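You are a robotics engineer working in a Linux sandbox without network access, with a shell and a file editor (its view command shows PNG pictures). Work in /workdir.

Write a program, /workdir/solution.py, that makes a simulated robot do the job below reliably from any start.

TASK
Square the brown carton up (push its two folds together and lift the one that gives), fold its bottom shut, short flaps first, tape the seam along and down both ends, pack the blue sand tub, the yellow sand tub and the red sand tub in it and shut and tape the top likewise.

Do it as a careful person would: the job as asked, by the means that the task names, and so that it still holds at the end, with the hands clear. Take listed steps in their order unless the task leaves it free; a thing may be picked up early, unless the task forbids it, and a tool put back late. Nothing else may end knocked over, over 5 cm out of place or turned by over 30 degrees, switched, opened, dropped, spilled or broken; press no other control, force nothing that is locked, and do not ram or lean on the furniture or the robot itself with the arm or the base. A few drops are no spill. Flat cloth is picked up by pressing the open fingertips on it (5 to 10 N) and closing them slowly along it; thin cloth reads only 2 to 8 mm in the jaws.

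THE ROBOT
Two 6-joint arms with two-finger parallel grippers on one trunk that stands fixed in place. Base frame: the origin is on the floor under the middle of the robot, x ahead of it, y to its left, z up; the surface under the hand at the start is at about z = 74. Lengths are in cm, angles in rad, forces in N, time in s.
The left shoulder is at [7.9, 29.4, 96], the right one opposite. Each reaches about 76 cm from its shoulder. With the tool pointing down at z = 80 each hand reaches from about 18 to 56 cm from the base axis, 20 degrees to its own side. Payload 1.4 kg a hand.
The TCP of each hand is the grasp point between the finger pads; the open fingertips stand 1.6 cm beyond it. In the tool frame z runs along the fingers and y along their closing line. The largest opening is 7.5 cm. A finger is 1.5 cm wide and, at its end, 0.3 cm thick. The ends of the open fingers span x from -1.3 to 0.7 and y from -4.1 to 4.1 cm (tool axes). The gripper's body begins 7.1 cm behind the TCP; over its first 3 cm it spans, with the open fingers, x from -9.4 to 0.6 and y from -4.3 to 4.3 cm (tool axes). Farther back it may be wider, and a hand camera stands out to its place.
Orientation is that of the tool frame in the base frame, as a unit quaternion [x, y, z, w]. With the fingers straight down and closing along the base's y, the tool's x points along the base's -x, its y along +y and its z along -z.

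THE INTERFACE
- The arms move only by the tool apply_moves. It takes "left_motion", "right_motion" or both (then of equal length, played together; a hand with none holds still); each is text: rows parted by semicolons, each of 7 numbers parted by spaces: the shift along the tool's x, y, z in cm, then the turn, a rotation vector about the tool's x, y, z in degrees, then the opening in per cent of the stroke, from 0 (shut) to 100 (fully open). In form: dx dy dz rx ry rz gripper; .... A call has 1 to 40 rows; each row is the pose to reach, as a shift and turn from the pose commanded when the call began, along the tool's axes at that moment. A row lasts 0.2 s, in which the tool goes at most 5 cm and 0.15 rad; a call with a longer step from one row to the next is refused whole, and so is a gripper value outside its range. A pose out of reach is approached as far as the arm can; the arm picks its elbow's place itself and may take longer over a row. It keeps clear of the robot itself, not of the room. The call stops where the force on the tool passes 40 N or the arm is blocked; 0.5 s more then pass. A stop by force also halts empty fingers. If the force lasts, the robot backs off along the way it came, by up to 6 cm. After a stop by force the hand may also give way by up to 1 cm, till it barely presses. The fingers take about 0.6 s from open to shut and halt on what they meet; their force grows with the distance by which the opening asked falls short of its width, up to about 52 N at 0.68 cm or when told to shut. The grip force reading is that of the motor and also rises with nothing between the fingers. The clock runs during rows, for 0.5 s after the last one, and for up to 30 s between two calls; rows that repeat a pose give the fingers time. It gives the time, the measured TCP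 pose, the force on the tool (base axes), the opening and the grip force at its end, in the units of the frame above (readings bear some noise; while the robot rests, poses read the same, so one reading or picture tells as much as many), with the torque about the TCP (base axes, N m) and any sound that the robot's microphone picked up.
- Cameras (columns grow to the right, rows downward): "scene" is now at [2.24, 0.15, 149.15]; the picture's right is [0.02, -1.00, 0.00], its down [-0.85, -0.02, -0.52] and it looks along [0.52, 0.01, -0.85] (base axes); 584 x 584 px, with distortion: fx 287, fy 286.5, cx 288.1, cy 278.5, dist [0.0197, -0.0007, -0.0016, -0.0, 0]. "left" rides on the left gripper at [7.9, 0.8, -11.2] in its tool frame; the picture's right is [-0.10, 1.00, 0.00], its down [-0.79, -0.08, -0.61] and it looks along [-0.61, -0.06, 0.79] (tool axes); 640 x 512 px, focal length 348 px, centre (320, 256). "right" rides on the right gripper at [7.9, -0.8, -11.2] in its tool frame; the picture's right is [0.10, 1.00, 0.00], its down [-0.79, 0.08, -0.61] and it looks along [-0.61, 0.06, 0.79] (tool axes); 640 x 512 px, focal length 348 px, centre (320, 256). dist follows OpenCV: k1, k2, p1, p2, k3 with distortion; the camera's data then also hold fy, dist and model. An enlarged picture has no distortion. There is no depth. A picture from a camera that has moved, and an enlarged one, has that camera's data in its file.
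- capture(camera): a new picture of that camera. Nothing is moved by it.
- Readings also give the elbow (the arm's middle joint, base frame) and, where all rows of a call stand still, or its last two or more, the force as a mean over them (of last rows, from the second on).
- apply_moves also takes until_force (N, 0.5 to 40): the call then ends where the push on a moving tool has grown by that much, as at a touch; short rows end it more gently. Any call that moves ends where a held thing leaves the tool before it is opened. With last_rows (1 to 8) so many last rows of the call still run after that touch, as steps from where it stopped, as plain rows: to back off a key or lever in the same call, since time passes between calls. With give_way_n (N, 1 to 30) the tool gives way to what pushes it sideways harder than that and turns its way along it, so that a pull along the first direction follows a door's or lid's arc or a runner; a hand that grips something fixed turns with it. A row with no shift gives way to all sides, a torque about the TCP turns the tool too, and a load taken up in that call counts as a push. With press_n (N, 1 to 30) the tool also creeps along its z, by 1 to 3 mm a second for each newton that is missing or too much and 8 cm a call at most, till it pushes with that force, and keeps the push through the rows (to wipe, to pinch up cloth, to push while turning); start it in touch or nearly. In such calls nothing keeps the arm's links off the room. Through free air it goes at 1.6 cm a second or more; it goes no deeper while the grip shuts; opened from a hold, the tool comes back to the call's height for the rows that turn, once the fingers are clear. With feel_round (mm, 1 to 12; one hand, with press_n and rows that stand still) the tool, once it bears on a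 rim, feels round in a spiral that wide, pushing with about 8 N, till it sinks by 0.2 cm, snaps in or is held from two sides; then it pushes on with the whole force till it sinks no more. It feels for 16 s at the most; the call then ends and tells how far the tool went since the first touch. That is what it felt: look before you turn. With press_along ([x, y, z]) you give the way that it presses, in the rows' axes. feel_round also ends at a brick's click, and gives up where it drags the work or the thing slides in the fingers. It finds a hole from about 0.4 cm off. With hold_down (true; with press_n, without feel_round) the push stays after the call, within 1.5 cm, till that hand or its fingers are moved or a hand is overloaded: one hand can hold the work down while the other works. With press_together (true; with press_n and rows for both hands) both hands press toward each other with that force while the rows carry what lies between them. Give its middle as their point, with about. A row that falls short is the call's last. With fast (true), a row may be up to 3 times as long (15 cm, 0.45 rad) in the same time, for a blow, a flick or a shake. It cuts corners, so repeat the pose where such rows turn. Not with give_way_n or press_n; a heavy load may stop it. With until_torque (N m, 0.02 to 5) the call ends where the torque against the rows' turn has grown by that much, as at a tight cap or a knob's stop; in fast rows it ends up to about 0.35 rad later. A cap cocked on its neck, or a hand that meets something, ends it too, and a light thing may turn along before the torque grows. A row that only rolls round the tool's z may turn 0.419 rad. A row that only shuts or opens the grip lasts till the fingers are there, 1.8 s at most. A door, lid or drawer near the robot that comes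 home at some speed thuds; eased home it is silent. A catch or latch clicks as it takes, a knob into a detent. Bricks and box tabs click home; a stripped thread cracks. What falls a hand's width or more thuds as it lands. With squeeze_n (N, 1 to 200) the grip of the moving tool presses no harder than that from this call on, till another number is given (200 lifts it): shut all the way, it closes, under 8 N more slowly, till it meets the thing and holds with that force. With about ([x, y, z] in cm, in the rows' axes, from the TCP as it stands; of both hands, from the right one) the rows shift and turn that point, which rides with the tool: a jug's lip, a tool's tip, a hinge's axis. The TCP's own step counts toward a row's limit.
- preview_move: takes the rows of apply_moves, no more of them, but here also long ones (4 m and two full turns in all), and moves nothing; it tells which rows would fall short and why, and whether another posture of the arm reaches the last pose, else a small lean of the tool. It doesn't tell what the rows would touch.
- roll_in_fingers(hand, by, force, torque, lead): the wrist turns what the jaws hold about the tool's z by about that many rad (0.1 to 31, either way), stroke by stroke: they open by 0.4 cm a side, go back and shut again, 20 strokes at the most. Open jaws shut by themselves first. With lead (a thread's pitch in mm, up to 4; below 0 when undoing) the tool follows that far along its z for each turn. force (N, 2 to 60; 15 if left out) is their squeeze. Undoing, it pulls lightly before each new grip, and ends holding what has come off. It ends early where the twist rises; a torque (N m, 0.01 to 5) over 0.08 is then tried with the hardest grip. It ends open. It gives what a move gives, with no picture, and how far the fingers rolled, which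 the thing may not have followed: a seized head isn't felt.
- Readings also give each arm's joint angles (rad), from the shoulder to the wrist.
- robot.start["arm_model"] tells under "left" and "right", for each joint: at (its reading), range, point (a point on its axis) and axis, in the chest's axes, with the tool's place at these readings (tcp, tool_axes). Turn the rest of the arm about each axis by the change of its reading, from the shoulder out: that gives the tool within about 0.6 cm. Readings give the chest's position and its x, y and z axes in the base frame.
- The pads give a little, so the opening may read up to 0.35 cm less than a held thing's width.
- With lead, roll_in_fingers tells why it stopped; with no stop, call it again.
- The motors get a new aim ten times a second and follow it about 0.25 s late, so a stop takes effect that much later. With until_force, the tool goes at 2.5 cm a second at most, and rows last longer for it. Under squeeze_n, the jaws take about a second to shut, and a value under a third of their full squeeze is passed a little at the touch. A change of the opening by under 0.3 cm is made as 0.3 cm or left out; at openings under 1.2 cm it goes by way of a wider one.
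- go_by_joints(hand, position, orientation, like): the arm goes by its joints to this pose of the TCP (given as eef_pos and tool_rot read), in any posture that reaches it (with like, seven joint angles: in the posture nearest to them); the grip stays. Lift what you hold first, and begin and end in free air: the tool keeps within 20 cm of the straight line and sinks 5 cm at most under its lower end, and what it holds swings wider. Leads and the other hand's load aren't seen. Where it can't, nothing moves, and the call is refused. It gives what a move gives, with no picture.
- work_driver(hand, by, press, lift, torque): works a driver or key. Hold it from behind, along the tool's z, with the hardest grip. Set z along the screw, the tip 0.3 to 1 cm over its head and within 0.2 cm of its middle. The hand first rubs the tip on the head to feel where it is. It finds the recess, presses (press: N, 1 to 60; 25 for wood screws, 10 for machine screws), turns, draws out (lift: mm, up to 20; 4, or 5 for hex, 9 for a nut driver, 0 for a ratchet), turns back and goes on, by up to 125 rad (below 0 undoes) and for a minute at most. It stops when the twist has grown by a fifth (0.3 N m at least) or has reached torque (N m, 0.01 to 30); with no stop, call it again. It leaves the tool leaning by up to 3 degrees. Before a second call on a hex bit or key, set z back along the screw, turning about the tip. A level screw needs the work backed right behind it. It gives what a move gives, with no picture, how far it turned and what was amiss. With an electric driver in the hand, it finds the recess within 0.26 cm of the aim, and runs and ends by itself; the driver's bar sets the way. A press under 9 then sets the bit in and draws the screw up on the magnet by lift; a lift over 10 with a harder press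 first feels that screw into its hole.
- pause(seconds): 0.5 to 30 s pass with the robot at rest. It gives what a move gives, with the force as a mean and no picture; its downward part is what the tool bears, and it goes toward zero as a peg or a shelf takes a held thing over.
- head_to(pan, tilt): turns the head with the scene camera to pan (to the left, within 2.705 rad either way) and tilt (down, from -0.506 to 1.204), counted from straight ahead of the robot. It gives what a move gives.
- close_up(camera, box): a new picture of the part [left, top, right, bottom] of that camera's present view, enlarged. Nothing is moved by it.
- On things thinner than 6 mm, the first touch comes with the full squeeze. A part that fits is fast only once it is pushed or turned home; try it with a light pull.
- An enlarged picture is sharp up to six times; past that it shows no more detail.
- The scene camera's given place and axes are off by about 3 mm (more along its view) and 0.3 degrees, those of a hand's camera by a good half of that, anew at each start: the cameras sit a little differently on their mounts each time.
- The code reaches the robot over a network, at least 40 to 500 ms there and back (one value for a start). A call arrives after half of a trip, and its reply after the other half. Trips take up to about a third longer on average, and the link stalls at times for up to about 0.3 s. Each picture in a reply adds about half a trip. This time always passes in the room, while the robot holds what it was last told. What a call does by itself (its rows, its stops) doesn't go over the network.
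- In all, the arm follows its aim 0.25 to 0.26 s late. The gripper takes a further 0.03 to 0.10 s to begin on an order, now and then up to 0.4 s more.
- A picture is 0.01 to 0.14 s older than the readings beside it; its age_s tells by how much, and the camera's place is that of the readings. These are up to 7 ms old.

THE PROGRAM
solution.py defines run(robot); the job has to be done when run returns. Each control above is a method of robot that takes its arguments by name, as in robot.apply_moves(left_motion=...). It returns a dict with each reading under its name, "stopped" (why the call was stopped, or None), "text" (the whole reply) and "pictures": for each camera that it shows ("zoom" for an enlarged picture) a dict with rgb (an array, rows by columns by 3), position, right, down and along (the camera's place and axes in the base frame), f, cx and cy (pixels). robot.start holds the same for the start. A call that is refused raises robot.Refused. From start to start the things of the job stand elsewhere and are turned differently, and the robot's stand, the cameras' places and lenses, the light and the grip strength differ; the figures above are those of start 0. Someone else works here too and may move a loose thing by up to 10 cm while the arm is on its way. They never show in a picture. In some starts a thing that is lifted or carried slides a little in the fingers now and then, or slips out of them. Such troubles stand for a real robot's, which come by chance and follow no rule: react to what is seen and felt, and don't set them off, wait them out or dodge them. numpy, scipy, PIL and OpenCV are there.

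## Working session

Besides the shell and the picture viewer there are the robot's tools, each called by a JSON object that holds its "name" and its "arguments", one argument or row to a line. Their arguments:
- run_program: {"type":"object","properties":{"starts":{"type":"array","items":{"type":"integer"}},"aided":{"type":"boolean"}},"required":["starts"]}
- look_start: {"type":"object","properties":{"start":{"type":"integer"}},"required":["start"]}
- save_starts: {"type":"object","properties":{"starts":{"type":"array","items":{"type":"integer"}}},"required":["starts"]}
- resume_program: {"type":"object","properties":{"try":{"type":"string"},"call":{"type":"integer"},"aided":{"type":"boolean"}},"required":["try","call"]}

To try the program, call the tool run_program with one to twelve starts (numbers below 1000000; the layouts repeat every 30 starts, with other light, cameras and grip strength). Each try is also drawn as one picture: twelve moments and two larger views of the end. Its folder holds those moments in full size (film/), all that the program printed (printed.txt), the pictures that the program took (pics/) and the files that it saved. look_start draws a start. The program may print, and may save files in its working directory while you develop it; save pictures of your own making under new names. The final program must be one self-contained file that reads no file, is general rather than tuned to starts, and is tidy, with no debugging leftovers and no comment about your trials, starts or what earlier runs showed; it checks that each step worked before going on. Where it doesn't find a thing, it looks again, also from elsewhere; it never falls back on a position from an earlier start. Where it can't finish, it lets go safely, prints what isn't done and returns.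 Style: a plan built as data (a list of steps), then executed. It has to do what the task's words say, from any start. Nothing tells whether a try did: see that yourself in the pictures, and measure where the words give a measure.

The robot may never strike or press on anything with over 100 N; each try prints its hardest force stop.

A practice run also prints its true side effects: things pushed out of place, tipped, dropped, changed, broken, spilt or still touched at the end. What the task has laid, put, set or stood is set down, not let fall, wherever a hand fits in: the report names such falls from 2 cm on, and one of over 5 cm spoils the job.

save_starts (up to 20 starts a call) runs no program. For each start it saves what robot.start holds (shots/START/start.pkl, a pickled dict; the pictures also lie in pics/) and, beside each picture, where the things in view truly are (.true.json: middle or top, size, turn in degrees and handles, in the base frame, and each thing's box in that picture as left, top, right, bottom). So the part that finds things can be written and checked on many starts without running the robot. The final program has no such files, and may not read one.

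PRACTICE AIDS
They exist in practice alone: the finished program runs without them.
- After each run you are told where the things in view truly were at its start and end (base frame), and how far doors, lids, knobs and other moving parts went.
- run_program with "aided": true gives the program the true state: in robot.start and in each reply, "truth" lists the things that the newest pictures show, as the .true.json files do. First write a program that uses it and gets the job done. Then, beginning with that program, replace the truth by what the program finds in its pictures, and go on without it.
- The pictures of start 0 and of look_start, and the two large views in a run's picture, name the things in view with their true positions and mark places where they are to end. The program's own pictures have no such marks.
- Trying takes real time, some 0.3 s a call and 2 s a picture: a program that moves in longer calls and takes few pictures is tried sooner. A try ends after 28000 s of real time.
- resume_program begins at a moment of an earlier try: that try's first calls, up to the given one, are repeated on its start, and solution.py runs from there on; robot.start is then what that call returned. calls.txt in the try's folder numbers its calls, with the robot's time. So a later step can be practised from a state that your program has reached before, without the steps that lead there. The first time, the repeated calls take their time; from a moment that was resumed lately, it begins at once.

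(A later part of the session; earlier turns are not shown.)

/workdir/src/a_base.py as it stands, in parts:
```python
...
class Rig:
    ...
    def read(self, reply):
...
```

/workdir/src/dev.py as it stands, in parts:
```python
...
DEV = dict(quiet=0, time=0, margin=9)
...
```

```bash
cd /workdir && cat src/e_pack.py src/e_tape.py
```

```text
# ---------------------------------------------------------------- packing

PAD = vec(-0.5, 0, 0.4)
BELOW_LID = 1.0
UNFIT, EASY = -1.3, 0.5

# The hand is nearly as long as the carton's opening, so it leans for the two outer places.
Slot = namedtuple('Slot', 'along across azimuth tilt')
SLOTS = dict(blue=Slot(0.1, 0.4, 0, 0), yellow=Slot(6.7, -1, 0, 38), red=Slot(-6.7, -1.2, -165, 38))


def at_tub(lid, R, above=0.0, grip=None):
    return Way(lid + (above - BELOW_LID) * Z, R, grip)


def in_the_way(job, colour):
    return {name: block for name, block in job.rig.blocks.items() if name not in (colour, 'tray', 'table')}


def tub_grasp(job, arm, colour, lid, tilt):
    """The merit of the best tool axes with this tilt for a tub whose lid is at this place, and those axes.

    Below 0 the fingers brush another tub or the arm is near a limit; UNFIT cannot be done at all.
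    """
    blocks = in_the_way(job, colour)
    bearing = heading(lid - arm.points[0])

    def merit(R):
        q, margin = arm.solve(at_tub(lid, R).p - R @ PAD, R)
        if margin < 0.05:
            return UNFIT
        margin = min(margin, arm.ik(at_tub(lid, R, 6).p - R @ PAD, R, q)[1])
        balls = arm.balls(q, 100)
        gaps = [(block.gap(balls).min(), name in COLOURS) for name, block in blocks.items()]
        return max(UNFIT, min(3, (margin - 0.15) * 8, *(gap - 0.3 if soft or gap > 0.3 else UNFIT for gap, soft in gaps)))

    options = [lean(bearing + off, tilt) for off in sorted(range(-90, 91, 15), key=abs)]
    return max(((merit(R), R) for R in options), key=lambda option: option[0])


def find_tub(view, mask, lid):
    """Where a tub lies in a hand's picture. Its lid is all of one colour, but a label covers some of its body."""
    evidence = evidence_of(mask, silhouette(view, [cylinder(lid - 2 * Z, TUB_RADIUS + 1.5, TUB_HEIGHT + 2)]) == 0)
    coloured = np.maximum(evidence, 0)

    def penalty(shift):
        return outline_misfit(view, coloured, tub_shape(lid + shift)) + shift ** 2 @ (0.02, 0.02, 0.06)

    shift = fit_outline(view, evidence, lambda shift: tub_shape(lid + shift)[:1], [np.zeros(3)], (0.5, 0.5, 0.3), penalty)[0]
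    cover = cv2.mean(coloured, silhouette(view, tub_shape(lid + shift)[:1]))[0]
    log('   HAND tub', f1(shift), 'cover %.2f' % cover)  #DEV
    if cover < 0.7 or norm(shift) > 2.2:
        raise Trouble('the tub has been moved')
    return lid + shift


def take_tub(job, arm, colour, lid, R):
    """Come over a tub, centre the fingers on it by the hand's own camera, and lift it."""
    rig = job.rig
    arm.point = PAD
    rig.travel(arm, at_tub(lid, R, 6, 100))
    view = rig.look(arm.name)
    colours = Colours(view, job.table)
    seen = find_tub(view, dict(blue=colours.bluish, yellow=colours.yellowish, red=colours.reddish)[colour], lid)
    rig.move(**{arm.name: [at_tub(seen, R, 3.5), at_tub(seen, R)]}, step=1.5)
    rig.move(**{arm.name: Way(grip=0)}, hold=2)
    if not 4 < arm.width < 5.8:
        raise Trouble('the %s hand has missed the %s tub' % (arm.name, colour))
    del rig.blocks[colour]
    arm.take(1.0, PAD, np.array([[*(PAD - (TUB_HEIGHT / 2 - BELOW_LID) * R[2]), 3.1]]), partial(set_tub_down, job, arm, colour, seen, R))
    rig.move(**{arm.name: at_tub(seen, R, 6)}, step=1.5)


def set_tub_down(job, arm, colour, lid, R):
    rig = job.rig
    rig.travel(arm, at_tub(lid, R, 5))
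    rig.move(**{arm.name: at_tub(lid, R, -0.3)}, step=1)
    arm.release()
    rig.move(**{arm.name: Way(grip=100)}, hold=2)
    rig.move(**{arm.name: at_tub(lid, R, 6)})
    rig.blocks[colour] = tub_block(lid)


def passing_places(job, colour, tilt):
    """Free places for a tub that the right hand may reach with this tilt: the best few on either side of the carton."""
    places = []
    for x, y in product(np.arange(job.edge + 3.5, 52, 2), range(-46, 11, 2)):
        ball = np.array([[x, y, TABLE, TUB_RADIUS]])
        inside = on_tray(job, ball[0, :3], 4.5)
        room = min(block.gap(ball).min() for block in in_the_way(job, colour).values())
        far = norm((ball[0, :3] - job.rig.right.points[0])[:2])
        if (inside or job.rig.blocks['tray'].gap(ball)[0] > 1.2) and room > 2 and far < 49 + 0.35 * tilt:
            places.append((0.2 * math.hypot(x - 38, y) - 0.5 * min(room, 7), vec(x, y, TABLE + TUB_HEIGHT + TRAY_FLOOR * inside)))
    places = [place for _, place in sorted(places, key=lambda p: p[0])]
    return [p for p in places if p[1] > job.box.centre[1]][:10] + [p for p in places if p[1] < job.box.centre[1]][:10]


def best_pass(job, colour, takes, onward_tilt):
    """The merit of the best way to put a tub where the right hand can take it with this tilt, and that way."""
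    best, choice = UNFIT, None
    enough = min(1.5, max(merit for _, _, merit, _ in takes))
    for place in passing_places(job, colour, onward_tilt):
        if best >= enough:
            break
        onward = tub_grasp(job, job.rig.right, colour, place, onward_tilt)[0]
        for arm, tilt, merit, take in takes:
            if min(onward, merit) > best:
                other, put = tub_grasp(job, arm, colour, place, tilt)
                if other > best:
                    best, choice = min(onward, merit, other), (arm, take, place, put)
    return best, choice


def fetch_tub(job, colour):
    """Get a tub into the right hand, with the tilt for its slot. Where that is not easy, it is first put elsewhere."""
    right, tilt = job.rig.right, SLOTS[colour].tilt
    for passes in range(3):
        lid = see_tub(job, colour)
        direct, R = tub_grasp(job, right, colour, lid, tilt)
        log('   direct', colour, direct)  #DEV
        merit = UNFIT
        if direct < EASY - passes:
            takes = [(arm, t, *tub_grasp(job, arm, colour, lid, t)) for arm in job.rig.arms.values() for t in (20, 35, 5, 50)]
            merit, choice = best_pass(job, colour, takes, tilt)
            if max(merit, direct) == UNFIT:
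                merit, choice = best_pass(job, colour, takes, 35)
        if max(merit, direct) == UNFIT:
            break
        if direct >= merit:
            return take_tub(job, right, colour, lid, R)
        arm, take, place, put = choice
        log('   pass', colour, arm.name, f1(lid), f1(place), merit)  #DEV
        take_tub(job, arm, colour, lid, take)
        set_tub_down(job, arm, colour, place, put)
        park(job, arm.name)
    raise Trouble('the right hand cannot take the %s tub' % colour)


def pack(job, colour):
    """Set a tub down in the carton."""
    rig, arm, slot = job.rig, job.rig.right, SLOTS[colour]
    box = see_box(job)
    for other in COLOURS[COLOURS.index(colour) + 1:]:
        see_tub(job, other)
    fetch_tub(job, colour)

    def inside(height, shift=0.0, forward=0):
        place = level(box.centre + (slot.along + shift) * box.s + slot.across * box.n, TABLE + 2 * BOARD + TUB_HEIGHT)
        return at_tub(place, turn(box.s, -forward) @ lean(box.yaw + slot.azimuth, slot.tilt), height)

    aside = 0 if slot.tilt else 1
    way = [inside(20, -2.3 * aside - 0.4 * slot.along, 15), inside(14, -2.3 * aside, 8), inside(6.3, -2.3 * aside),
           inside(5.3, 0.4 * aside), inside(2.5, 0.4 * aside)]
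    rig.travel(arm, way[0])
    confirm_box(job)
    rig.move(right=way[1:], step=1.5)
    rig.move(right=inside(-0.3), step=0.8)
    carton_fit()  #DEV
    arm.release()
    rig.move(right=Way(grip=88), hold=2)
    rig.move(right=way[::-1], step=2)
    park(job, 'right')
    log('   TUB', TRUTH.get(colour + ' sand tub', {}).get('centre'), TRUTH.get(colour + ' sand tub', {}).get('tilt'))  #DEV


def is_packed(job, colour):
    """A tub is in the carton if it is seen there, or if it is hidden by the near wall and nowhere else."""
    box = see_box(job)
    view, colours, _ = glance(job, box.rim, 16)
    opening = silhouette(view, [np.vstack(carton_shape(UPRIGHT, job.carton)[1:])]) > 0
    area = (getattr(colours, colour) & opening).sum() / view.scale(box.rim) ** 2
    log('   PACKED', colour, '%.1f' % area)  #DEV
    if area > 1.5:
        return True
    try:
        offset = see_tub(job, colour) - box.centre
    except Trouble:
        return True
    if abs(offset @ box.s) < END and abs(offset @ box.n) < SIDE:
        del job.rig.blocks[colour]
    return colour not in job.rig.blocks


# ---------------------------------------------------------------- the tape gun

Grasp = namedtuple('Grasp', 'place axes')
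Grasp.__doc__ = "The TCP and the tool axes in the gun's own axes."


def handle_grasp(tilt, reverse=False, roll=0):
    return Grasp(HANDLE + 2 * abs(sin(roll)) * Z, turn(X, roll) @ frame(vec(sin(tilt), 0, -cos(tilt)), -Y if reverse else Y))


# Only with the hand the other way round can the roller be brought to both ends of the carton.
TAPING = handle_grasp(15, reverse=True)
MOVING = [handle_grasp(tilt) for tilt in range(19, 60, 6)] + [handle_grasp(tilt, reverse=True) for tilt in (15, 25, 5)]
STRETCHING = [handle_grasp(tilt, reverse, roll) for roll in (-18, 18, -30, 30) for tilt in (0, 20) for reverse in (False, True)]


def at_handle(gun, grasp, above=0.0, back=0.0, grip=None):
    R = turn(Z, gun.yaw) @ grasp.axes
    return Way(gun.hub + turn(Z, gun.yaw) @ grasp.place + above * Z - back * R[:, 2], R, grip)


def hold_gun(job, grasp):
    job.grasp = grasp
    job.rig.right.take(GUN_WEIGHT, (GUN_MIDDLE - grasp.place) @ grasp.axes,
                       np.c_[(GUN_BALLS[:, :3] - grasp.place) @ grasp.axes, GUN_BALLS[:, 3]], partial(lay_gun, job, job.gun))


def take_gun(job, grasp):
    """Come over the gun's handle, centre the fingers on it by the hand's own camera, and lift it."""
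    rig, arm = job.rig, job.rig.right
    arm.point = TCP
    rig.travel(arm, at_handle(job.gun, grasp, 0, 7, 80))
    view = rig.look('right')
    beside = np.linspace(-4, 4, 41)
    top = job.gun.hub + np.array([[HANDLE + vec(f, l, 1.3) for l in beside] for f in range(-6, 3)]) @ turn(Z, job.gun.yaw).T
    red = view.sample(Colours(view, job.table).reddish.astype(np.float32), top) > 0.5
    middles = [beside[row].mean() for row in red if 7 < row.sum() < 23]
    log('   HAND gun', red.sum(1), f1(middles))  #DEV
    if len(middles) < 3 or abs(np.median(middles)) > 1.8:
        raise Trouble('the tape gun has been moved')
    gun = job.gun._replace(hub=job.gun.hub + np.median(middles) * toward(job.gun.yaw + 90))
    rig.move(right=[at_handle(gun, grasp, 0, 4), at_handle(gun, grasp)], step=2)
    rig.move(right=Way(grip=0), hold=2)
    if not 1.6 < arm.width < 3.2:
        raise Trouble("the right hand has missed the tape gun's handle")
    del rig.blocks['gun']
    hold_gun(job, grasp)
    rig.move(right=at_handle(gun, grasp, 4), step=1)


def lay_gun(job, gun):
    """The gun sags in the fingers, so its head lands first; it is let go only when the handle is down too."""
    rig, arm, grasp = job.rig, job.rig.right, job.grasp
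    arm.point = TCP
    rig.travel(arm, at_handle(gun, grasp, 5))
    rig.move(right=at_handle(gun, grasp, 0.5), step=1)
    arm.release()
    rig.follow(only=Z, right=[at_handle(gun, grasp)] * 2)
    rig.move(right=Way(arm.at() - 0.3 * Z, grip=80), hold=2)
    rig.move(right=at_handle(gun, grasp, 0, 7))
    job.gun = gun
    rig.blocks['gun'] = gun_block(gun)


def gun_lies_at(job, place):
    gun, place = see_gun(job), getattr(job, place)
    return norm(gun_block(gun).centre - gun_block(place).centre) < 2.8 and abs(gun.yaw - place.yaw) < 12


def move_gun(job, place):
    """Lay the gun elsewhere. The grasp leans as far as the reach demands; if none suits both places, it goes in stages."""
    def ease(grasp):
        return arm.ease([at_handle(gun, grasp, *offset) for gun in (job.gun, goal) for offset in ((0, 0), (5, 0), (0, 7))])

    arm = job.rig.right
    for _ in range(3):
        if gun_lies_at(job, place):
            return
        arm.point = TCP
        for grasps, share in product((MOVING, STRETCHING), (1, 0.6, 0.4)):
            goal = Gun(*(a + share * (b - a) for a, b in zip(job.gun, getattr(job, place))))
            grasp = max(grasps, key=ease)
            if ease(grasp) > 0.1:
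                break
        else:
            raise Trouble('the tape gun is out of reach')
        log('   share', share, f1(grasp.axes[:, 2] * 57), ease(grasp))  #DEV
        take_gun(job, grasp)
        lay_gun(job, goal)
        park(job, 'right')


# ---------------------------------------------------------------- taping

TAIL = 5.0
FAR_TILT = -55
WALL_PUSH, TOP_PUSH = 4.0, 6.0


class Seam:
    """Places for the roller: so far along the seam from its right end, and so high over the shut flaps."""

    def __init__(self, job):
        self.rig, self.arm, self.grasp = job.rig, job.rig.right, job.grasp
        self.s, self.n = job.box.s, job.box.n
        self.corner = job.box.rim + BOARD * Z - END * self.s
        self.arm.point = (ROLLER - self.grasp.place) @ self.grasp.axes

    def way(self, along, up, tilt=0, ahead=0.0, down=0.0):
        head, left = sin(tilt) * self.s - cos(tilt) * Z, -sin(tilt) * Z - cos(tilt) * self.s
        R = np.column_stack([head, left, np.cross(head, left)]) @ self.grasp.axes
        return Way(self.corner + along * self.s + up * Z, R, 0, ahead * self.s - down * Z)

    def roller(self):
        offset = self.arm.at() - self.corner
        return offset @ self.s, offset[2]

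    def go(self, *places, step=1.5):
        DEV['quiet'] = 1  #DEV
        self.rig.move(right=[self.way(*place) for place in places], step=step)
        DEV['quiet'] = 0; log('t%.0f' % DEV['time'], f1(places[-1]), '-> s %.2f z %.2f n %.2f' % (*self.roller(), (self.arm.at() - self.corner) @ self.n), '*%.2f' % DEV['share']['right'] if DEV['share']['right'] < 1 else '', DEV.pop('heard', ''))  #DEV
        if abs((self.arm.at() - self.corner) @ self.n) > 2:
            raise Trouble('the roller has run off the seam')
        return self.roller()

    def confirm_tape(self):
        if 'snap' in self.rig.heard():
            raise Trouble('the tape has torn')


def hold_flaps(job):
    """Press both long flaps shut with the left hand's two fingertips. A push that slants along the fingers spares the soft wrist."""
    rig, arm, box = job.rig, job.rig.left, job.box
    spot = box.rim + 9 * box.s
    arm.point = TIP_EDGE

    def tips(above, grip, push=0):
        """The more upright the hand, the less it lags; it leans as far as the reach demands."""
        ways = [Way(spot + above * Z, lean(box.yaw - 180, tilt), grip, -push * (Z + 0.3 * box.s)) for tilt in range(39, 66, 2)]
        return max(ways, key=lambda way: arm.ease([way]))

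    rig.travel(arm, tips(7, 100))
    confirm_box(job)
    rig.move(left=tips(3.9, 100), step=1.5)
    log('   TILT', round(math.degrees(math.acos(-tips(0.3, 40).R[2, 2]))))  #DEV
    rig.move(left=[tips(3.1, 80, 4), tips(1.9, 54, 9), tips(0.3, 40, 12)], step=1)
    angles()  #DEV
    if (arm.at() - spot)[2] > 1.3:
        raise Trouble('the long flaps do not go shut')
    job.expect(flaps=(90, 90, 90, 90))
    see_box(job)


def see_roller(job):
    """The gun shifts in the fingers, so hold its head beyond the carton's end and measure how it sits."""
    seam = Seam(job)
    job.rig.travel(seam.arm, seam.way(-5.5, -2))
    job.rig.wait(0.5)
    p, R = seam.arm.fk(seam.arm.q)
    view = job.rig.zoom(seam.arm.at() + 5 * Z, 13)
    colours = Colours(view, job.table)
    carton = silhouette(view, carton_shape(job.stance, job.carton)) > 0
    evidence = evidence_of(colours.orange, carton | ~(colours.orange | colours.table & (colours.light < 0.2)))

    def grasp(values):
        return Grasp(TAPING.place + vec(values[1], 0, values[2]), turn(Y, values[0]) @ TAPING.axes)

    def shape(values):
        place, axes = grasp(values)
        return head_shape(p - R @ axes.T @ place, R @ axes.T)

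    values, misfit = fit_outline(view, evidence, shape, [vec(sag, 0, 0) for sag in range(-20, 21, 4)], (2, 0.4, 0.4),
                                 lambda v: 0.01 * (v[1] ** 2 + v[2] ** 2))
    log('   ROLLER', f1(values), 'misfit %.2f' % misfit); dev_overlay('roller', view, evidence, shape(values))  #DEV
    if misfit > 0.35 or abs(values[0]) > 18:
        raise Trouble('the tape gun has slipped in the fingers')
    hold_gun(job, grasp(values))


def stick_to_wall(seam, *heights):
    """Roll up the right end wall through these heights, and press harder at the last till the tape is heard to unroll."""
    for push in (WALL_PUSH, WALL_PUSH + 1, WALL_PUSH + 2):
        for height in heights if push == WALL_PUSH else heights[-1:]:
            if seam.go((seam.roller()[0], height, 0, push), step=1)[0] > 1:
                raise Trouble('the end wall gives way')
        if 'rip' in seam.rig.heard():
            return True
    return False


def start_strip(seam):
    """Stick the tape to the right end wall, and roll it up over the edge and onto the flaps. Returns where that wall is.

    The push is eased at the edge, or the roller would leap so far that the tape tears.
    """
    seam.go((-4, -TAIL), (-3, -TAIL))
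    seam.rig.heard()
    seam.go((-ROLLER_RADIUS - 0.6, -TAIL, 0, 2.5))
    if not stick_to_wall(seam, -TAIL):
        raise Trouble('the tape does not stick to the end wall')
    seam.go((seam.roller()[0], -3.4, 0, WALL_PUSH), step=1)
    seam.rig.heard()
    stick_to_wall(seam, -2, -1.2)
    wall = seam.roller()[0]
    seam.go((wall, -1.1, 0, 1), (wall, 1, 0, 1), (wall + 3, 1.2), step=1)
    along, up = seam.go((wall + 3, 0.5, 0, 0.5, TOP_PUSH))
    if along < wall + 1.3:
        raise Trouble('the roller has not come over the edge')
    seam.go((wall + 8.5, up, 0, 0.5, TOP_PUSH), step=1)
    seam.confirm_tape()
    return wall


def anchor(job):
    """Move the left hand out of the gun's way, and hold the carton down by its far side."""
    rig, arm, box = job.rig, job.rig.left, job.box
    arm.point = TIP
    rig.move(left=[Way(force=NO_PUSH), Way(arm.goal() + 3 * Z + 2 * box.s, None, 0)])
    spot = box.rim + 6.5 * box.s + 6.2 * box.n
    rig.travel(arm, Way(spot + 3.5 * Z, lean(box.yaw - 221, 68, -35), 0))
    rig.move(left=Way(spot), step=1.5)
    rig.move(left=Way(arm.at(), force=-12 * Z))
    angles()  #DEV


def end_strip(job, seam, first_wall):
    """Roll the tape on over the left edge and down the left end wall, and tip the gun till its blade cuts."""
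    rig = job.rig
    begin, top = seam.roller()
    edge = first_wall + ROLLER_RADIUS + 2 * END
    for t in (1 / 3, 2 / 3, 1):
        top = seam.go((begin + t * (edge - 3 - begin), top, t * FAR_TILT, 0.3, TOP_PUSH), step=1)[1]
    rig.zoom(job.box.rim, 20); angles(); gun_truth(job, seam)  #DEV
    for ahead in np.arange(edge - 2.5, edge + 4, 0.5):
        along, up = seam.go((ahead, top, FAR_TILT, 0, 4.5))
        if up < top - 1.3:
            break
    wall = seam.go((along, top - 2.4, FAR_TILT, -2, 1.5))[0]
    wall = seam.go((wall, top - 2.4, FAR_TILT, -WALL_PUSH, 1))[0]
    low = top - ROLLER_RADIUS - TAIL + 0.3
    seam.go((wall, low, FAR_TILT, -WALL_PUSH), step=1)
    rig.zoom(job.box.rim, 20); angles(); gun_truth(job, seam)  #DEV
    seam.confirm_tape()
    for tilt in (-46, -41, -38, -35):
        seam.go((wall, low, tilt, -2.5))
        if 'snap' in rig.heard():
            break
    seam.go((wall, low, tilt - 5), (wall + 1.5, low, tilt - 5))
    rig.move(left=[Way(force=NO_PUSH), Way(rig.left.goal() + 2 * Z), Way(rig.left.goal() + 3 * Z + 3 * seam.n)])
    park(job, 'left')
    seam.go((wall + 3, low + 1, tilt - 5), (wall + 3, top + 2, tilt - 5))


def tape(job):
    """Shut the long flaps and lay one strip from the right end wall along the seam to the left end wall."""
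    see_box(job)
    see_gun(job)
    take_gun(job, TAPING)
    hold_flaps(job)
    see_roller(job)
    seam = Seam(job)
    gun_truth(job, seam)  #DEV
    wall = start_strip(seam)
    anchor(job)
    end_strip(job, seam, wall)
    lay_gun(job, job.gun_rest)
    park(job)


def tape_cover(job):
    """The shares of the seam and of the top of the left end wall that are redder than the board beside them."""
    box = job.box
    view = job.rig.zoom(box.rim, 16)
    colour = log_colour(view)
    redness = colour[..., 0] - colour[..., 2]
    seam = [box.rim + BOARD * Z + along * box.s for along in np.linspace(-10.3, 10.3, 30)]
    tail = [box.rim + END * box.s - down * Z for down in np.linspace(0.6, 5.4, 25)]
    shares = []
    for line, least in ((seam, 0.08), (tail, 0.055)):
        near, left, right, far = view.sample(redness, np.array([line + aside * box.n for aside in (-5.5, -0.5, 0.5, 5.5)]))
        excess = np.minimum(left, right) - (near + far) / 2
        log('   COVER', np.round(100 * np.percentile(excess, (0, 25, 50, 100))))  #DEV
        shares.append((excess > least).mean())
    return shares


def is_taped(job):
    see_box(job)
    seam, tail = tape_cover(job)
    job.expect(flaps=(90, 90, 90, 90))
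    if seam < 0.5:
        see_box(job, scan=(NEAR, FAR))
    return seam > 0.9 and tail > 0.5
```

```bash
cd /workdir && cat > dev/final.sh <<'E'
#!/bin/bash
# final build: no dev lines
cd /workdir; cat src/a_base.py src/b_things.py src/c_see.py src/c_true.py src/c_work.py src/d_carton.py src/e_pack.py src/e_tape.py src/f_plan.py | grep -v '#DEV' > ${1:-solution.py}
python3 -m py_compile ${1:-solution.py} && wc -l ${1:-solution.py}
python3 - ${1:-solution.py} <<'P'
import ast,sys,re,builtins,collections
src=open(sys.argv[1]).read(); tree=ast.parse(src)
loads=collections.Counter(n.id for n in ast.walk(tree) if isinstance(n,ast.Name) and isinstance(n.ctx,ast.Load))
attrs=collections.Counter(n.attr for n in ast.walk(tree) if isinstance(n,ast.Attribute) and isinstance(n.ctx,ast.Load))
top=set()
for n in tree.body:
    if isinstance(n,(ast.FunctionDef,ast.ClassDef)): top.add(n.name)
    elif isinstance(n,ast.Assign):
        for t in n.targets:
            top|={m.id for m in ast.walk(t) if isinstance(m,ast.Name) and isinstance(m.ctx,ast.Store)}
    elif isinstance(n,(ast.Import,ast.ImportFrom)): top|={(a.asname or a.name) for a in n.names}
print('unused top:',sorted(t for t in top if not loads[t] and t!='run'))
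print('unused methods:',[m.name for c in tree.body if isinstance(c,ast.ClassDef) for m in c.body if isinstance(m,ast.FunctionDef) and not attrs[m.name] and m.name!='__init__'])
print('unused attrs:',sorted({n.attr for n in ast.walk(tree) if isinstance(n,ast.Attribute) and isinstance(n.ctx,ast.Store) and not attrs[n.attr]}))
stores={n.id for n in ast.walk(tree) if isinstance(n,ast.Name) and isinstance(n.ctx,ast.Store)}|{a.arg for n in ast.walk(tree) if isinstance(n,ast.arguments) for a in n.args+n.kwonlyargs+[x for x in (n.vararg,n.kwarg) if x]}|{n.name for n in ast.walk(tree) if isinstance(n,(ast.FunctionDef,ast.ExceptHandler))}
print('undefined:',sorted(n for n in loads if n not in top|stores and not hasattr(builtins,n)))
for f in ast.walk(tree):
    if isinstance(f,ast.FunctionDef):
        l={n.id for n in ast.walk(f) if isinstance(n,ast.Name) and isinstance(n.ctx,ast.Load)}
        s={n.id for n in ast.walk(f) if isinstance(n,ast.Name) and isinstance(n.ctx,ast.Store)}|{a.arg for a in f.args.args}
        u=s-l-{'_','self'}
        if u: print('unused in',f.name,u)
print('longest',max(map(len,src.split('\n'))), 'over 140:',sum(len(l)>140 for l in src.split('\n')))
P
E
chmod +x dev/final.sh; dev/final.sh tmp/final.py; cat dev/dry.py; cat src/dev.py src/t_truth.py src/z_dev.py; cat dev/sum.sh
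```

```text
2105 tmp/final.py
unused top: []
unused methods: ['block']
unused attrs: ['__doc__', 'yellow']
undefined: []
longest 151 over 140: 4
import sys,os,pickle,time,traceback
import numpy as np
from scipy.spatial.transform import Rotation as Rot
os.makedirs('/tmp/dry',exist_ok=True); os.chdir('/tmp/dry')
g={'__name__':'lib'}; exec(compile(open('/workdir/solution.py').read(),'solution.py','exec'),g)
HANDS=g['HANDS']; vec=g['vec']; Z=g['Z']; Box=g['Box']
class Fake:
    class Refused(Exception): pass
    def __init__(s):
        s.start=pickle.load(open('/workdir/shots/28/start.pkl','rb'))
        s.now=dict(s.start); s.now['stopped']=None; s.now['text']=''
        s.kin={h:g['Arm'](h,s.start['arm_model'][h],vec(0,0,96)) for h in HANDS}
        s.q={h:s.kin[h].q0.copy() for h in HANDS}
        s.cmd={h:s.kin[h].chain(s.q[h])[:2] for h in HANDS}
        s.gap=99; s.rows={h:[] for h in HANDS}; s.true={}
    def put(s,h,p,R,q):
        s.q[h]=q; s.cmd[h]=(p,R); s.now[h+'_eef_pos']=p; s.now[h+'_tool_rot']=Rot.from_matrix(R).as_quat(); s.now[h+'_joint angles']=np.insert(q,2,0)
    def apply_moves(s,**k):
        rows={h:[np.array(r.split(),float) for r in k[h+'_motion'].split(';')] for h in HANDS if h+'_motion' in k}
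        base=dict(s.cmd); n=len(next(iter(rows.values()))); arms=g['DEV']['rig'].arms; worst=99
        for i in range(n):
            for h in rows:
                r=rows[h][i]; p0,R0=base[h]; prev=s.cmd[h]
                p=p0+R0@r[:3]; R=R0@Rot.from_rotvec(np.radians(r[3:6])).as_matrix()
                assert np.linalg.norm(p-prev[0])<=5.001 and np.linalg.norm(g['rotvec'](prev[1].T@R))<=.1501,'step'
                s.put(h,p,R,s.kin[h].ik(p,R,s.q[h])[0]); s.now[h+'_width']=round(max(r[6]*.075,g['DEV'].get('width',{}).get(h,0)),2)
            if s.rows:
                for h in rows: s.true[h]=s.rows[h].pop(0) if s.rows[h] else (print("   DIVIDED",h) or s.true[h])
            a,b=[arms[h].balls(s.true.get(h,s.q[h])) for h in HANDS]
            Dm=np.linalg.norm(a[:,None,:3]-b[None,:,:3],axis=2)-a[:,None,3]-b[None,:,3]
            if Dm.min()<worst: worst=Dm.min(); pair=tuple(int(t) for t in np.unravel_index(Dm.argmin(),Dm.shape))
        for h in rows:
            p,R=s.kin[h].chain(s.true[h])[:2]; s.now[h+'_eef_pos']=p; s.now[h+'_tool_rot']=Rot.from_matrix(R).as_quat(); s.now[h+'_joint angles']=np.insert(s.true[h],2,0)
        if worst<3: print('   arms gap %.1f'%worst,'%d/%d'%pair)
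        s.gap=min(s.gap,worst)
        s.now['time']+=n*.2+.5
        return dict(s.now,text='')
    def pause(s,seconds): s.now['time']+=seconds; return dict(s.now)
    def capture(s,camera): return dict(s.now,pictures={camera:s.start['pictures'][camera]})
    def close_up(s,camera,box): return dict(s.now,pictures={'zoom':s.start['pictures'][camera]})
    def go_by_joints(s,**k): return dict(s.now)
    def head_to(s,**k): return dict(s.now)
r=Fake()
dr=g['dev_row']
ALL=[]
g['dev_row']=lambda a,q,m:(dr(a,q,m),r.rows[a.name].append(q),ALL.append((a.name,q,a.point)))
if 'RESUME' in g:
    st=pickle.loads(g['RESUME'])
    for h in HANDS:
        a=st['arms'][h]; r.put(h,*a['command'],r.kin[h].ik(*a['command'],a['q'])[0])
    r.start=dict(r.now,pictures=r.start['pictures'])
LAY=pickle.load(open('/workdir/dev/layouts.pkl','rb'))[int(os.environ.get('L',28))]
D=vec(*LAY['d'],0); Block=g['Block']
def see_table(job):
    job.edge=35+D[0]; job.right_end=-85; job.table=np.zeros(3)
    job.rig.blocks['table']=Block(vec(job.edge+50,0,64),0,vec(50,120,10)); job.rig.blocks['boards']=Block(vec(job.edge+58,0,74),0,vec(20,120,60))
def see_tray(job): job.rig.blocks['tray']=Block(vec(*LAY['tray'][:2],74),LAY['tray'][2],vec(9.5,9.5,1.2))
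RNG=np.random.default_rng(int(os.environ.get('SEED',0))); NOISE=float('SEED' in os.environ)
if NOISE:
    for c in LAY['tubs']:
        if RNG.random()<.3:
            for _ in range(50):
                p=np.array(LAY['tubs'][c][:2])+RNG.uniform(3,10)*g['toward'](RNG.uniform(0,360))[:2]
                if min(np.hypot(*(p-np.array(LAY['tubs'][o][:2]))) for o in LAY['tubs'] if o!=c)>5.5 and np.abs((p-LAY['tray'][:2])@g['turn'](Z,LAY['tray'][2])[:2,:2]).max()<7: LAY['tubs'][c]=vec(*p,76); break
    def noisy(f,dyaw,sd):
        def h(job,*a):
            f(job,*a); job.expect(box=Box(job.box.centre+vec(*RNG.normal(0,sd,2),0),job.box.yaw+RNG.normal(dyaw,2.5)))
        return h
    def cal(job,hand):
        a=job.rig.arms[hand]; a.dq=np.radians(RNG.normal(0,1,6)*(.8,.8,.8,2.5,2.5,2.5)); a.dp=RNG.normal(0,1,3)*(1.2,.5,.5); a.reckon_aim()
    NY={'square':(0,.7),'stand':(-3,.9),'swivel':(0,.9),'lay_down':(0,1.3),'fold_long_flap':(0,.3)}
    g['PLAN'][:]=[st._replace(action=noisy(st.action,*NY[st.action.__name__])) if st.action.__name__ in NY else st for st in g['PLAN']]
def see_box(job,stances=(),scan=()):
    if job.box is None: job.expect(box=Box(vec(*LAY['flat'][:2],74),LAY['flat'][2]+180))
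    if sys._getframe(1).f_code.co_name=='route': return Box(job.box.centre+vec(*eval(os.environ.get('LAG','0,1')),0),job.box.yaw+(-7 if job.box.yaw>120 else 7))
    return job.box
GUN=[float(x) for x in os.environ.get('GUN','%f,%f,0'%(65+D[0],-54+D[1])).split(',')]
if NOISE and 'GUN' not in os.environ: GUN=[GUN[0]+RNG.normal(0,1.5),GUN[1]+RNG.normal(0,1.5),RNG.normal(-3,5)]
def see_gun(job):
    job.gun=job.gun or g['Gun'](vec(*GUN[:2],76.9),GUN[2]); job.rig.blocks['gun']=g['gun_block'](job.gun); return job.gun
def see_tub(job,c):
    if c not in job.rig.blocks: job.rig.blocks[c]=g['tub_block'](g['level'](LAY['tubs'][c],78.6))
    return job.rig.blocks[c].centre+2.1*Z
def feel(rig,arm,place):
    rig.move(**{arm.name:g['Way'](place-Z)}); return place[2]
g['Rig'].feel=feel; g['Rig'].heard=lambda s:'rip snap'; g['Seam'].confirm_tape=lambda s:0
def see_roller(job):
    seam=g['Seam'](job); job.rig.travel(seam.arm,seam.way(-5.5,-2)); T=g['TAPING']; g['hold_gun'](job,T._replace(axes=g['turn'](g['Y'],float(os.environ.get('SAG',0)))@T.axes))
class Col:
    def __init__(s,v,t): s.bluish=s.yellowish=s.reddish=s.red=s.blue=s.yellow=s.light=np.zeros((9,9))
g['View'].sample=lambda s,im,P:np.tile((np.abs(np.arange(41)-20)<6)*1.,(9,1))
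def widths(f,hand,w):
    def h(job,*a):
        k=hand or a[0].name; g['DEV']['width']={k:w}
        try: return f(job,*a)
        finally: g['DEV']['width']={}
    return h
def mark(j,n):
    print('   margin %.2f'%g['DEV']['margin'],g['DEV']['margin_q'] if g['DEV']['margin']<.12 else ''); print('   BENT',*g['DEV']['bent']) if g['DEV'].get('bent',(0,))[0]>3 else 0; g['DEV'].update(margin=9,bent=(0,)); return n==g['STOP']
g.update(see_table=see_table,see_tray=see_tray,see_box=see_box,see_gun=see_gun,see_tub=see_tub,confirm_box=lambda job:0,see_roller=see_roller,Colours=Col,fit_arm=lambda *a:9,
  find_lid=lambda v,c,m,h,z,x,y:vec(np.mean(x),np.mean(y),z),find_tub=lambda v,m,l:l,angles=lambda:0,mark=mark,glance=lambda *a:(g['DEV']['rig'].scene,Col(0,0),0),
  pinch_board=widths(g['pinch_board'],None,.2),take_tub=widths(g['take_tub'],None,5),take_gun=widths(g['take_gun'],'right',2.2))
g['PLAN'][:]=[st._replace(check=None) for st in g['PLAN']]
if not os.environ.get('CAL'): g['PLAN'][1:3]=[st._replace(action=cal if NOISE else lambda *a:0) for st in g['PLAN'][1:3]]
if 'Seam' in g:
    real=g['Seam'].roller
    def roller(m):
        a,u=real(m); F=m.arm.force; fs=F@m.s; E=2*g['END']
        if fs>2: return (-1.2,u) if u<.4 else (1.0,1.2)
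        if F[2]<-2: return (a,1.2) if a<E+.4 else (E+1.2,-1.5)
        if fs<-2: return E+1.2,u
        return a,u
    g['Seam'].roller=roller
g['DEV']['dry']=True
t=time.time()
try: g['run'](r); print('DRY OK arms gap %.1f'%r.gap,'time',round(r.now['time']),'cpu %.1f'%(time.time()-t))
except Exception as e: print('DRY FAIL',repr(e),[(f.name,f.lineno) for f in traceback.extract_tb(e.__traceback__)][1:])
pickle.dump(ALL,open('/tmp/dry/rows.pkl','wb'))


# ---------------------------------------------------------------- DEV
import pickle, os, sys, traceback
LOG = open('log.txt', 'a', buffering=1) if __name__ != 'lib' else sys.stdout
TRUTH = {}
DEV = dict(quiet=0, time=0, margin=9)


def log(*a):
    print(*a, file=LOG)


def dev_start(start):
    if 'arm_model' not in start:
        start = dict(start, arm_model=ARM0)
        start.setdefault('chest position', [0, 0, 96])
    if not all(h in start.get('pictures', {}) for h in HANDS):
        d = dict(rgb=0, position=[0, 0, 0], right=X, down=Y, along=Z, f=1, cx=0, cy=0)
        start = dict(start, pictures=dict(left=d, right=d))
    return start


def dev_read(rig, r):
    DEV['time'] = r.get('time', DEV['time']); DEV['rig'] = rig
    for x in r.get('truth') or []:
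        TRUTH[x['name']] = x
    DEV['heard'] = ''.join(l[7:] for l in r.get('text', '').split('\n') if l.startswith('heard:'))
    if r.get('truth'): DEV['fresh'] = {x['name']: x for x in r['truth']}


def dev_row(arm, q, margin):
    if margin < DEV['margin']:
        DEV['margin'] = margin; DEV['margin_q'] = (arm.name[0], np.round(q, 2).tolist(), f1(arm.fk(q)[0]))


def dev_closest(arm, p, fit):
    a = math.degrees(norm(fit.fun[3:]) / 5)
    if a > DEV.get('bent', (0,))[0]: DEV['bent'] = (round(a, 1), arm.name[0], f1(p), np.round(fit.x, 2).tolist())


def f1(v):
    return '(' + ' '.join('%.1f' % x for x in v) + ')'


def dev_moved(rig, part, r):
    extra = [l for l in r['text'].split('\n') if l and not l.startswith(('time', 'stops so far', 'stopped in', 'left_', 'right_', 'chest', 'head', 'left joints', 'right joints', 'truth'))]
    if not DEV['quiet'] or r['stopped'] or any(not e.startswith('heard') for e in extra):
        log('t%.0f' % r['time'], *['%s %s e%s%s w%.1f' % (a.name[0], f1(a.goal()), f1(a.at() - a.goal()), ' F' + f1(a.force) + 'lag %.1f*%.2f' % (norm(a.command[0] - a.fk(a.q)[0]), DEV['share'][a.name]) if a.force.any() else '', a.width) for a in part], r['stopped'] or '', *extra)


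def dev_follow(rig, ways, row, extras):
    if not DEV.get('dry'):
        log('   F', *['%s miss %s extra %s' % (h[0], f1(w.p - rig.arms[h].at()), f1(extras[h])) for h, w in zip(ways, row)])


def angles():
    if not TRUTH: return
    ab = lambda n: ''.join(w[0].upper() if w == 'back' else w[0] for w in n.split()[2:])
    c = TRUTH.get('brown carton', {})
    log('   ANG', ' '.join('%s=%.0f' % (ab(n), t['now']) for n, t in sorted(TRUTH.items()) if 'now' in t), c.get('centre'), c.get('yaw'), c.get('tilt'))


def dev_trouble(e):
    log('TROUBLE', e, [(f.name, f.lineno) for f in traceback.extract_tb(e.__traceback__)][1:])
    log('   BENT', *DEV.pop('bent', ()))
    if DEV.get('dry'): raise RuntimeError(e)
    DEV['quiet'] = 0
    try: DEV['rig'].zoom(vec(48, -22, 84), 32); angles()
    except Exception: pass


def mark(job, name):
    rig = job.rig
    log('MARK', name, DEV['time'])
    if DEV.get('bent', (0,))[0] > 1: log('   BENT', *DEV['bent'])
    DEV['bent'] = (0,)
    st = dict(job={k: v for k, v in job.__dict__.items() if k != 'rig'}, blocks=rig.blocks,
              arms={h: {k: getattr(a, k) for k in 'camera dq dp point command aim grip force q adrift'.split()} for h, a in rig.arms.items()})
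    def plain(x):
        if isinstance(x, dict): return {k: plain(v) for k, v in x.items()}
        if isinstance(x, View): return None
        if isinstance(x, tuple) and hasattr(x, '_fields'): return ('NT', type(x).__name__, [plain(v) for v in x])
        if isinstance(x, list): return [plain(v) for v in x]
        return x
    with open('state_%s.pkl' % name, 'wb') as f:
        pickle.dump((DEV['time'], pickle.dumps(plain(st))), f)
    return name == STOP


def resume(job):
    if 'RESUME' not in globals():
        return 0
    def rich(x):
        if isinstance(x, dict): return {k: rich(v) for k, v in x.items()}
        if isinstance(x, tuple) and len(x) == 3 and isinstance(x[0], str) and x[0] == 'NT': return globals()[x[1]](*[rich(v) for v in x[2]])
        if isinstance(x, list): return [rich(v) for v in x]
        return x
    st = rich(pickle.loads(RESUME))
    job.__dict__.update(st['job']); job.rig.blocks = st['blocks']
    for h, d in st['arms'].items():
        job.rig.arms[h].__dict__.update(d)
    job.rig.face(*HEAD_POSES[0])
    return int(RESUME_AT) + 1


ARM0 = {'left': {'at': [0.32498, 0.30177, 0.0, 1.58598, 1.25926, 1.56957, 0.32655], 'range': [[-2.58309, 3.01942], [-1.53589, 2.05949], [0.0, 0.0], [0.03491, 3.05433], [-1.53589, 1.53589], [0.03491, 3.10669], [-2.05949, 2.05949]], 'point': [[6.0, 30.0, -4.09], [7.89, 29.36, 0.0], [7.89, 29.36, 0.0], [15.33, 26.85, 25.21], [39.16, 18.82, 23.27], [42.87, 17.58, 15.85], [39.11, 18.84, 12.34]], 'axis': [[0.0, 0.0, -1.0], [0.3194, 0.9476, 0.0], [0.0, 0.0, 0.0], [0.3194, 0.9476, 0.0], [0.3194, 0.9476, 0.0], [0.9476, -0.3193, -0.0055], [0.0055, -0.0006, 1.0]], 'slides': [False, False, False, False, False, False, False], 'tcp': [34.63, 18.84, -0.74], 'tool_axes': [[-1.0, -0.0014, 0.0055], [-0.0014, 1.0, 0.0006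], [-0.0055, 0.0006, -1.0]]}, 'right': {'at': [0.59376, 0.36722, 0.0, 1.49767, 1.27531, 1.56678, 0.59446], 'range': [[-2.58309, 3.01942], [-1.53589, 2.05949], [0.0, 0.0], [0.03491, 3.05433], [-1.53589, 1.53589], [0.03491, 3.10669], [-2.05949, 2.05949]], 'point': [[6.0, -30.0, -4.09], [7.66, -28.88, 0.0], [7.66, -28.88, 0.0], [15.51, -23.58, 24.64], [36.39, -9.48, 23.28], [39.67, -7.27, 15.89], [36.39, -9.47, 12.35]], 'axis': [[0.0, 0.0, 1.0], [-0.5595, 0.8288, 0.0], [0.0, 0.0, 0.0], [-0.5595, 0.8288, 0.0], [-0.5595, 0.8288, 0.0], [-0.8288, -0.5595, -0.0015], [-0.001, 0.0042, -1.0]], 'slides': [False, False, False, False, False, False, False], 'tcp': [31.98, -9.41, -0.74], 'tool_axes': [[-1.0, 0.0007, 0.001], [0.0007, 1.0, 0.0042], [-0.001, 0.0042, -1.0]]}}


def carton_parts(x, now):
    R = Rotation.from_rotvec(x[3:6]).as_matrix(); u, w, m = R[:, 0], R[:, 1], R[:, 2]
    d, e = cos(x[6]) * u + sin(x[6]) * m, -sin(x[6]) * u + cos(x[6]) * m
    out = {}
    for name, c, inward, h, ax in (('front', -7.5 * d, m, 5.05, u), ('back', 7.5 * d, -m, 5.05, u), ('left', -11 * u, -e, 4.7, d), ('right', 11 * u, e, 4.7, d)):
        c = x[:3] + c - 0.175 * inward
        out['brown carton' + ('' if name == 'front' else ' %s wall' % name)] = (c, None if name == 'front' else w)
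        for end, k in (('top', 1), ('bottom', -1)):
            n = 'brown carton %s %s flap' % (name, end); f = now.get(n, 0)
            out[n] = (c + k * (h + 3.75 * cos(f)) * w + 3.75 * sin(f) * inward, ax)
    return out


def carton_fit(quiet=False):
    T = {k: t for k, t in DEV.get('fresh', {}).items() if 'brown carton' in k and 'inside' not in k and 'centre' in t}
    if DEV.get('dry') or len(T) < 3: return
    now = {k: t['now'] for k, t in T.items() if 'now' in t}
    def res(x):
        P = carton_parts(x, now); r = [0.003 * (x[6] - 90)]
        for k, t in T.items():
            r += list(P[k][0] - t['centre'])
            if 'axis' in t: r += list(10 * np.cross(P[k][1], t['axis']))
            if k.endswith('wall'): r.append(0.3 * (x[6] - (180 - t['now'] if 'back' in k else t['now'])))
        return r
    c0 = np.mean([t['centre'] for t in T.values()], 0)
    fit = min((least_squares(res, np.r_[c0, rotvec(turn(Z, yaw) @ turn(X, p)), 60]) for p in (0, -90, 180, 90) for yaw in (-90,)), key=lambda f: f.cost)
    x = fit.x; R = Rotation.from_rotvec(x[3:6]).as_matrix()
    s = R[:, 0] * np.sign(R[1, 0])
    if not quiet:
        log('   CARTON', f1(x[:3]), 'yaw %.0f roll %.0f' % (heading(s), math.degrees(math.asin(s[2]))), 'pitch %.0f' % math.degrees(math.atan2(R[:, 1] @ toward(heading(s) - 90), R[2, 1])), 'a %.0f' % x[6])
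    return x[:3], heading(s), x[6]


def dev_carton(view, evidence, stance, values, fits):
    t = carton_fit(True)
    err = '' if t is None else 'err %s yaw %.1f skew %.0f' % (f1((carton_axes(stance, *values[:4])[0] - t[0])), values[2] - t[1], t[2])
    log('   BOX', stance, f1(values), 'misfit', ' '.join('%.2f' % f[1] for f in fits), err)
    dev_overlay('box', view, evidence, carton_shape(stance, values))
    angles()


def dev_overlay(name, view, evidence, parts):
    im = view.rgb.copy(); im[evidence == 0] //= 2
    for P in parts: cv2.polylines(im, [cv2.convexHull(np.round(view.pixel(P) * 16).astype(np.int32))], True, (0, 255, 0), 1, cv2.LINE_AA, 4)
    cv2.imwrite('%s_%04d.jpg' % (name, DEV['time']), im[..., ::-1])


def dev_seen(name, p, yaw=None):
    t = DEV.get('fresh', {}).get(name)
    log('   SEEN', name, f1(p[:2]), '' if t is None else 'err ' + f1(np.array(p[:2]) - t['centre'][:2]) + ('' if yaw is None else ' %.1f' % (yaw - t['yaw'])))


def gun_truth(job, seam):
    t = DEV.get('fresh', {}).get('red tape gun')
    if t and not DEV.get('dry'):
        p, R = seam.arm.fk(seam.arm.q)
        c = p + R @ ((vec(-3.8, -0.95, 0) - job.grasp.place) @ job.grasp.axes)
        e = vec(*t['centre']) - c
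        log('   GUN true-model s %.1f n %.1f z %.1f' % (e @ seam.s, e @ seam.n, e[2]), t.get('yaw'), t.get('tilt'))


STOP, DEV_ONCE = None, 0
#!/bin/bash
# summary of a run: dev/sum.sh 090
cd /workdir; for d in runs/$1_start*; do echo "## ${d#runs/}: last $(grep '^MARK' $d/log.txt | tail -1)"; grep '^TROUBLE\|^FAILED\|RECOVER\|SEARCH\|stopped\|snap, rip\|NO WAY' $d/log.txt | sed 's/; the commanded pose is now the measured one//' | cut -c1-${W:-200}; done
```

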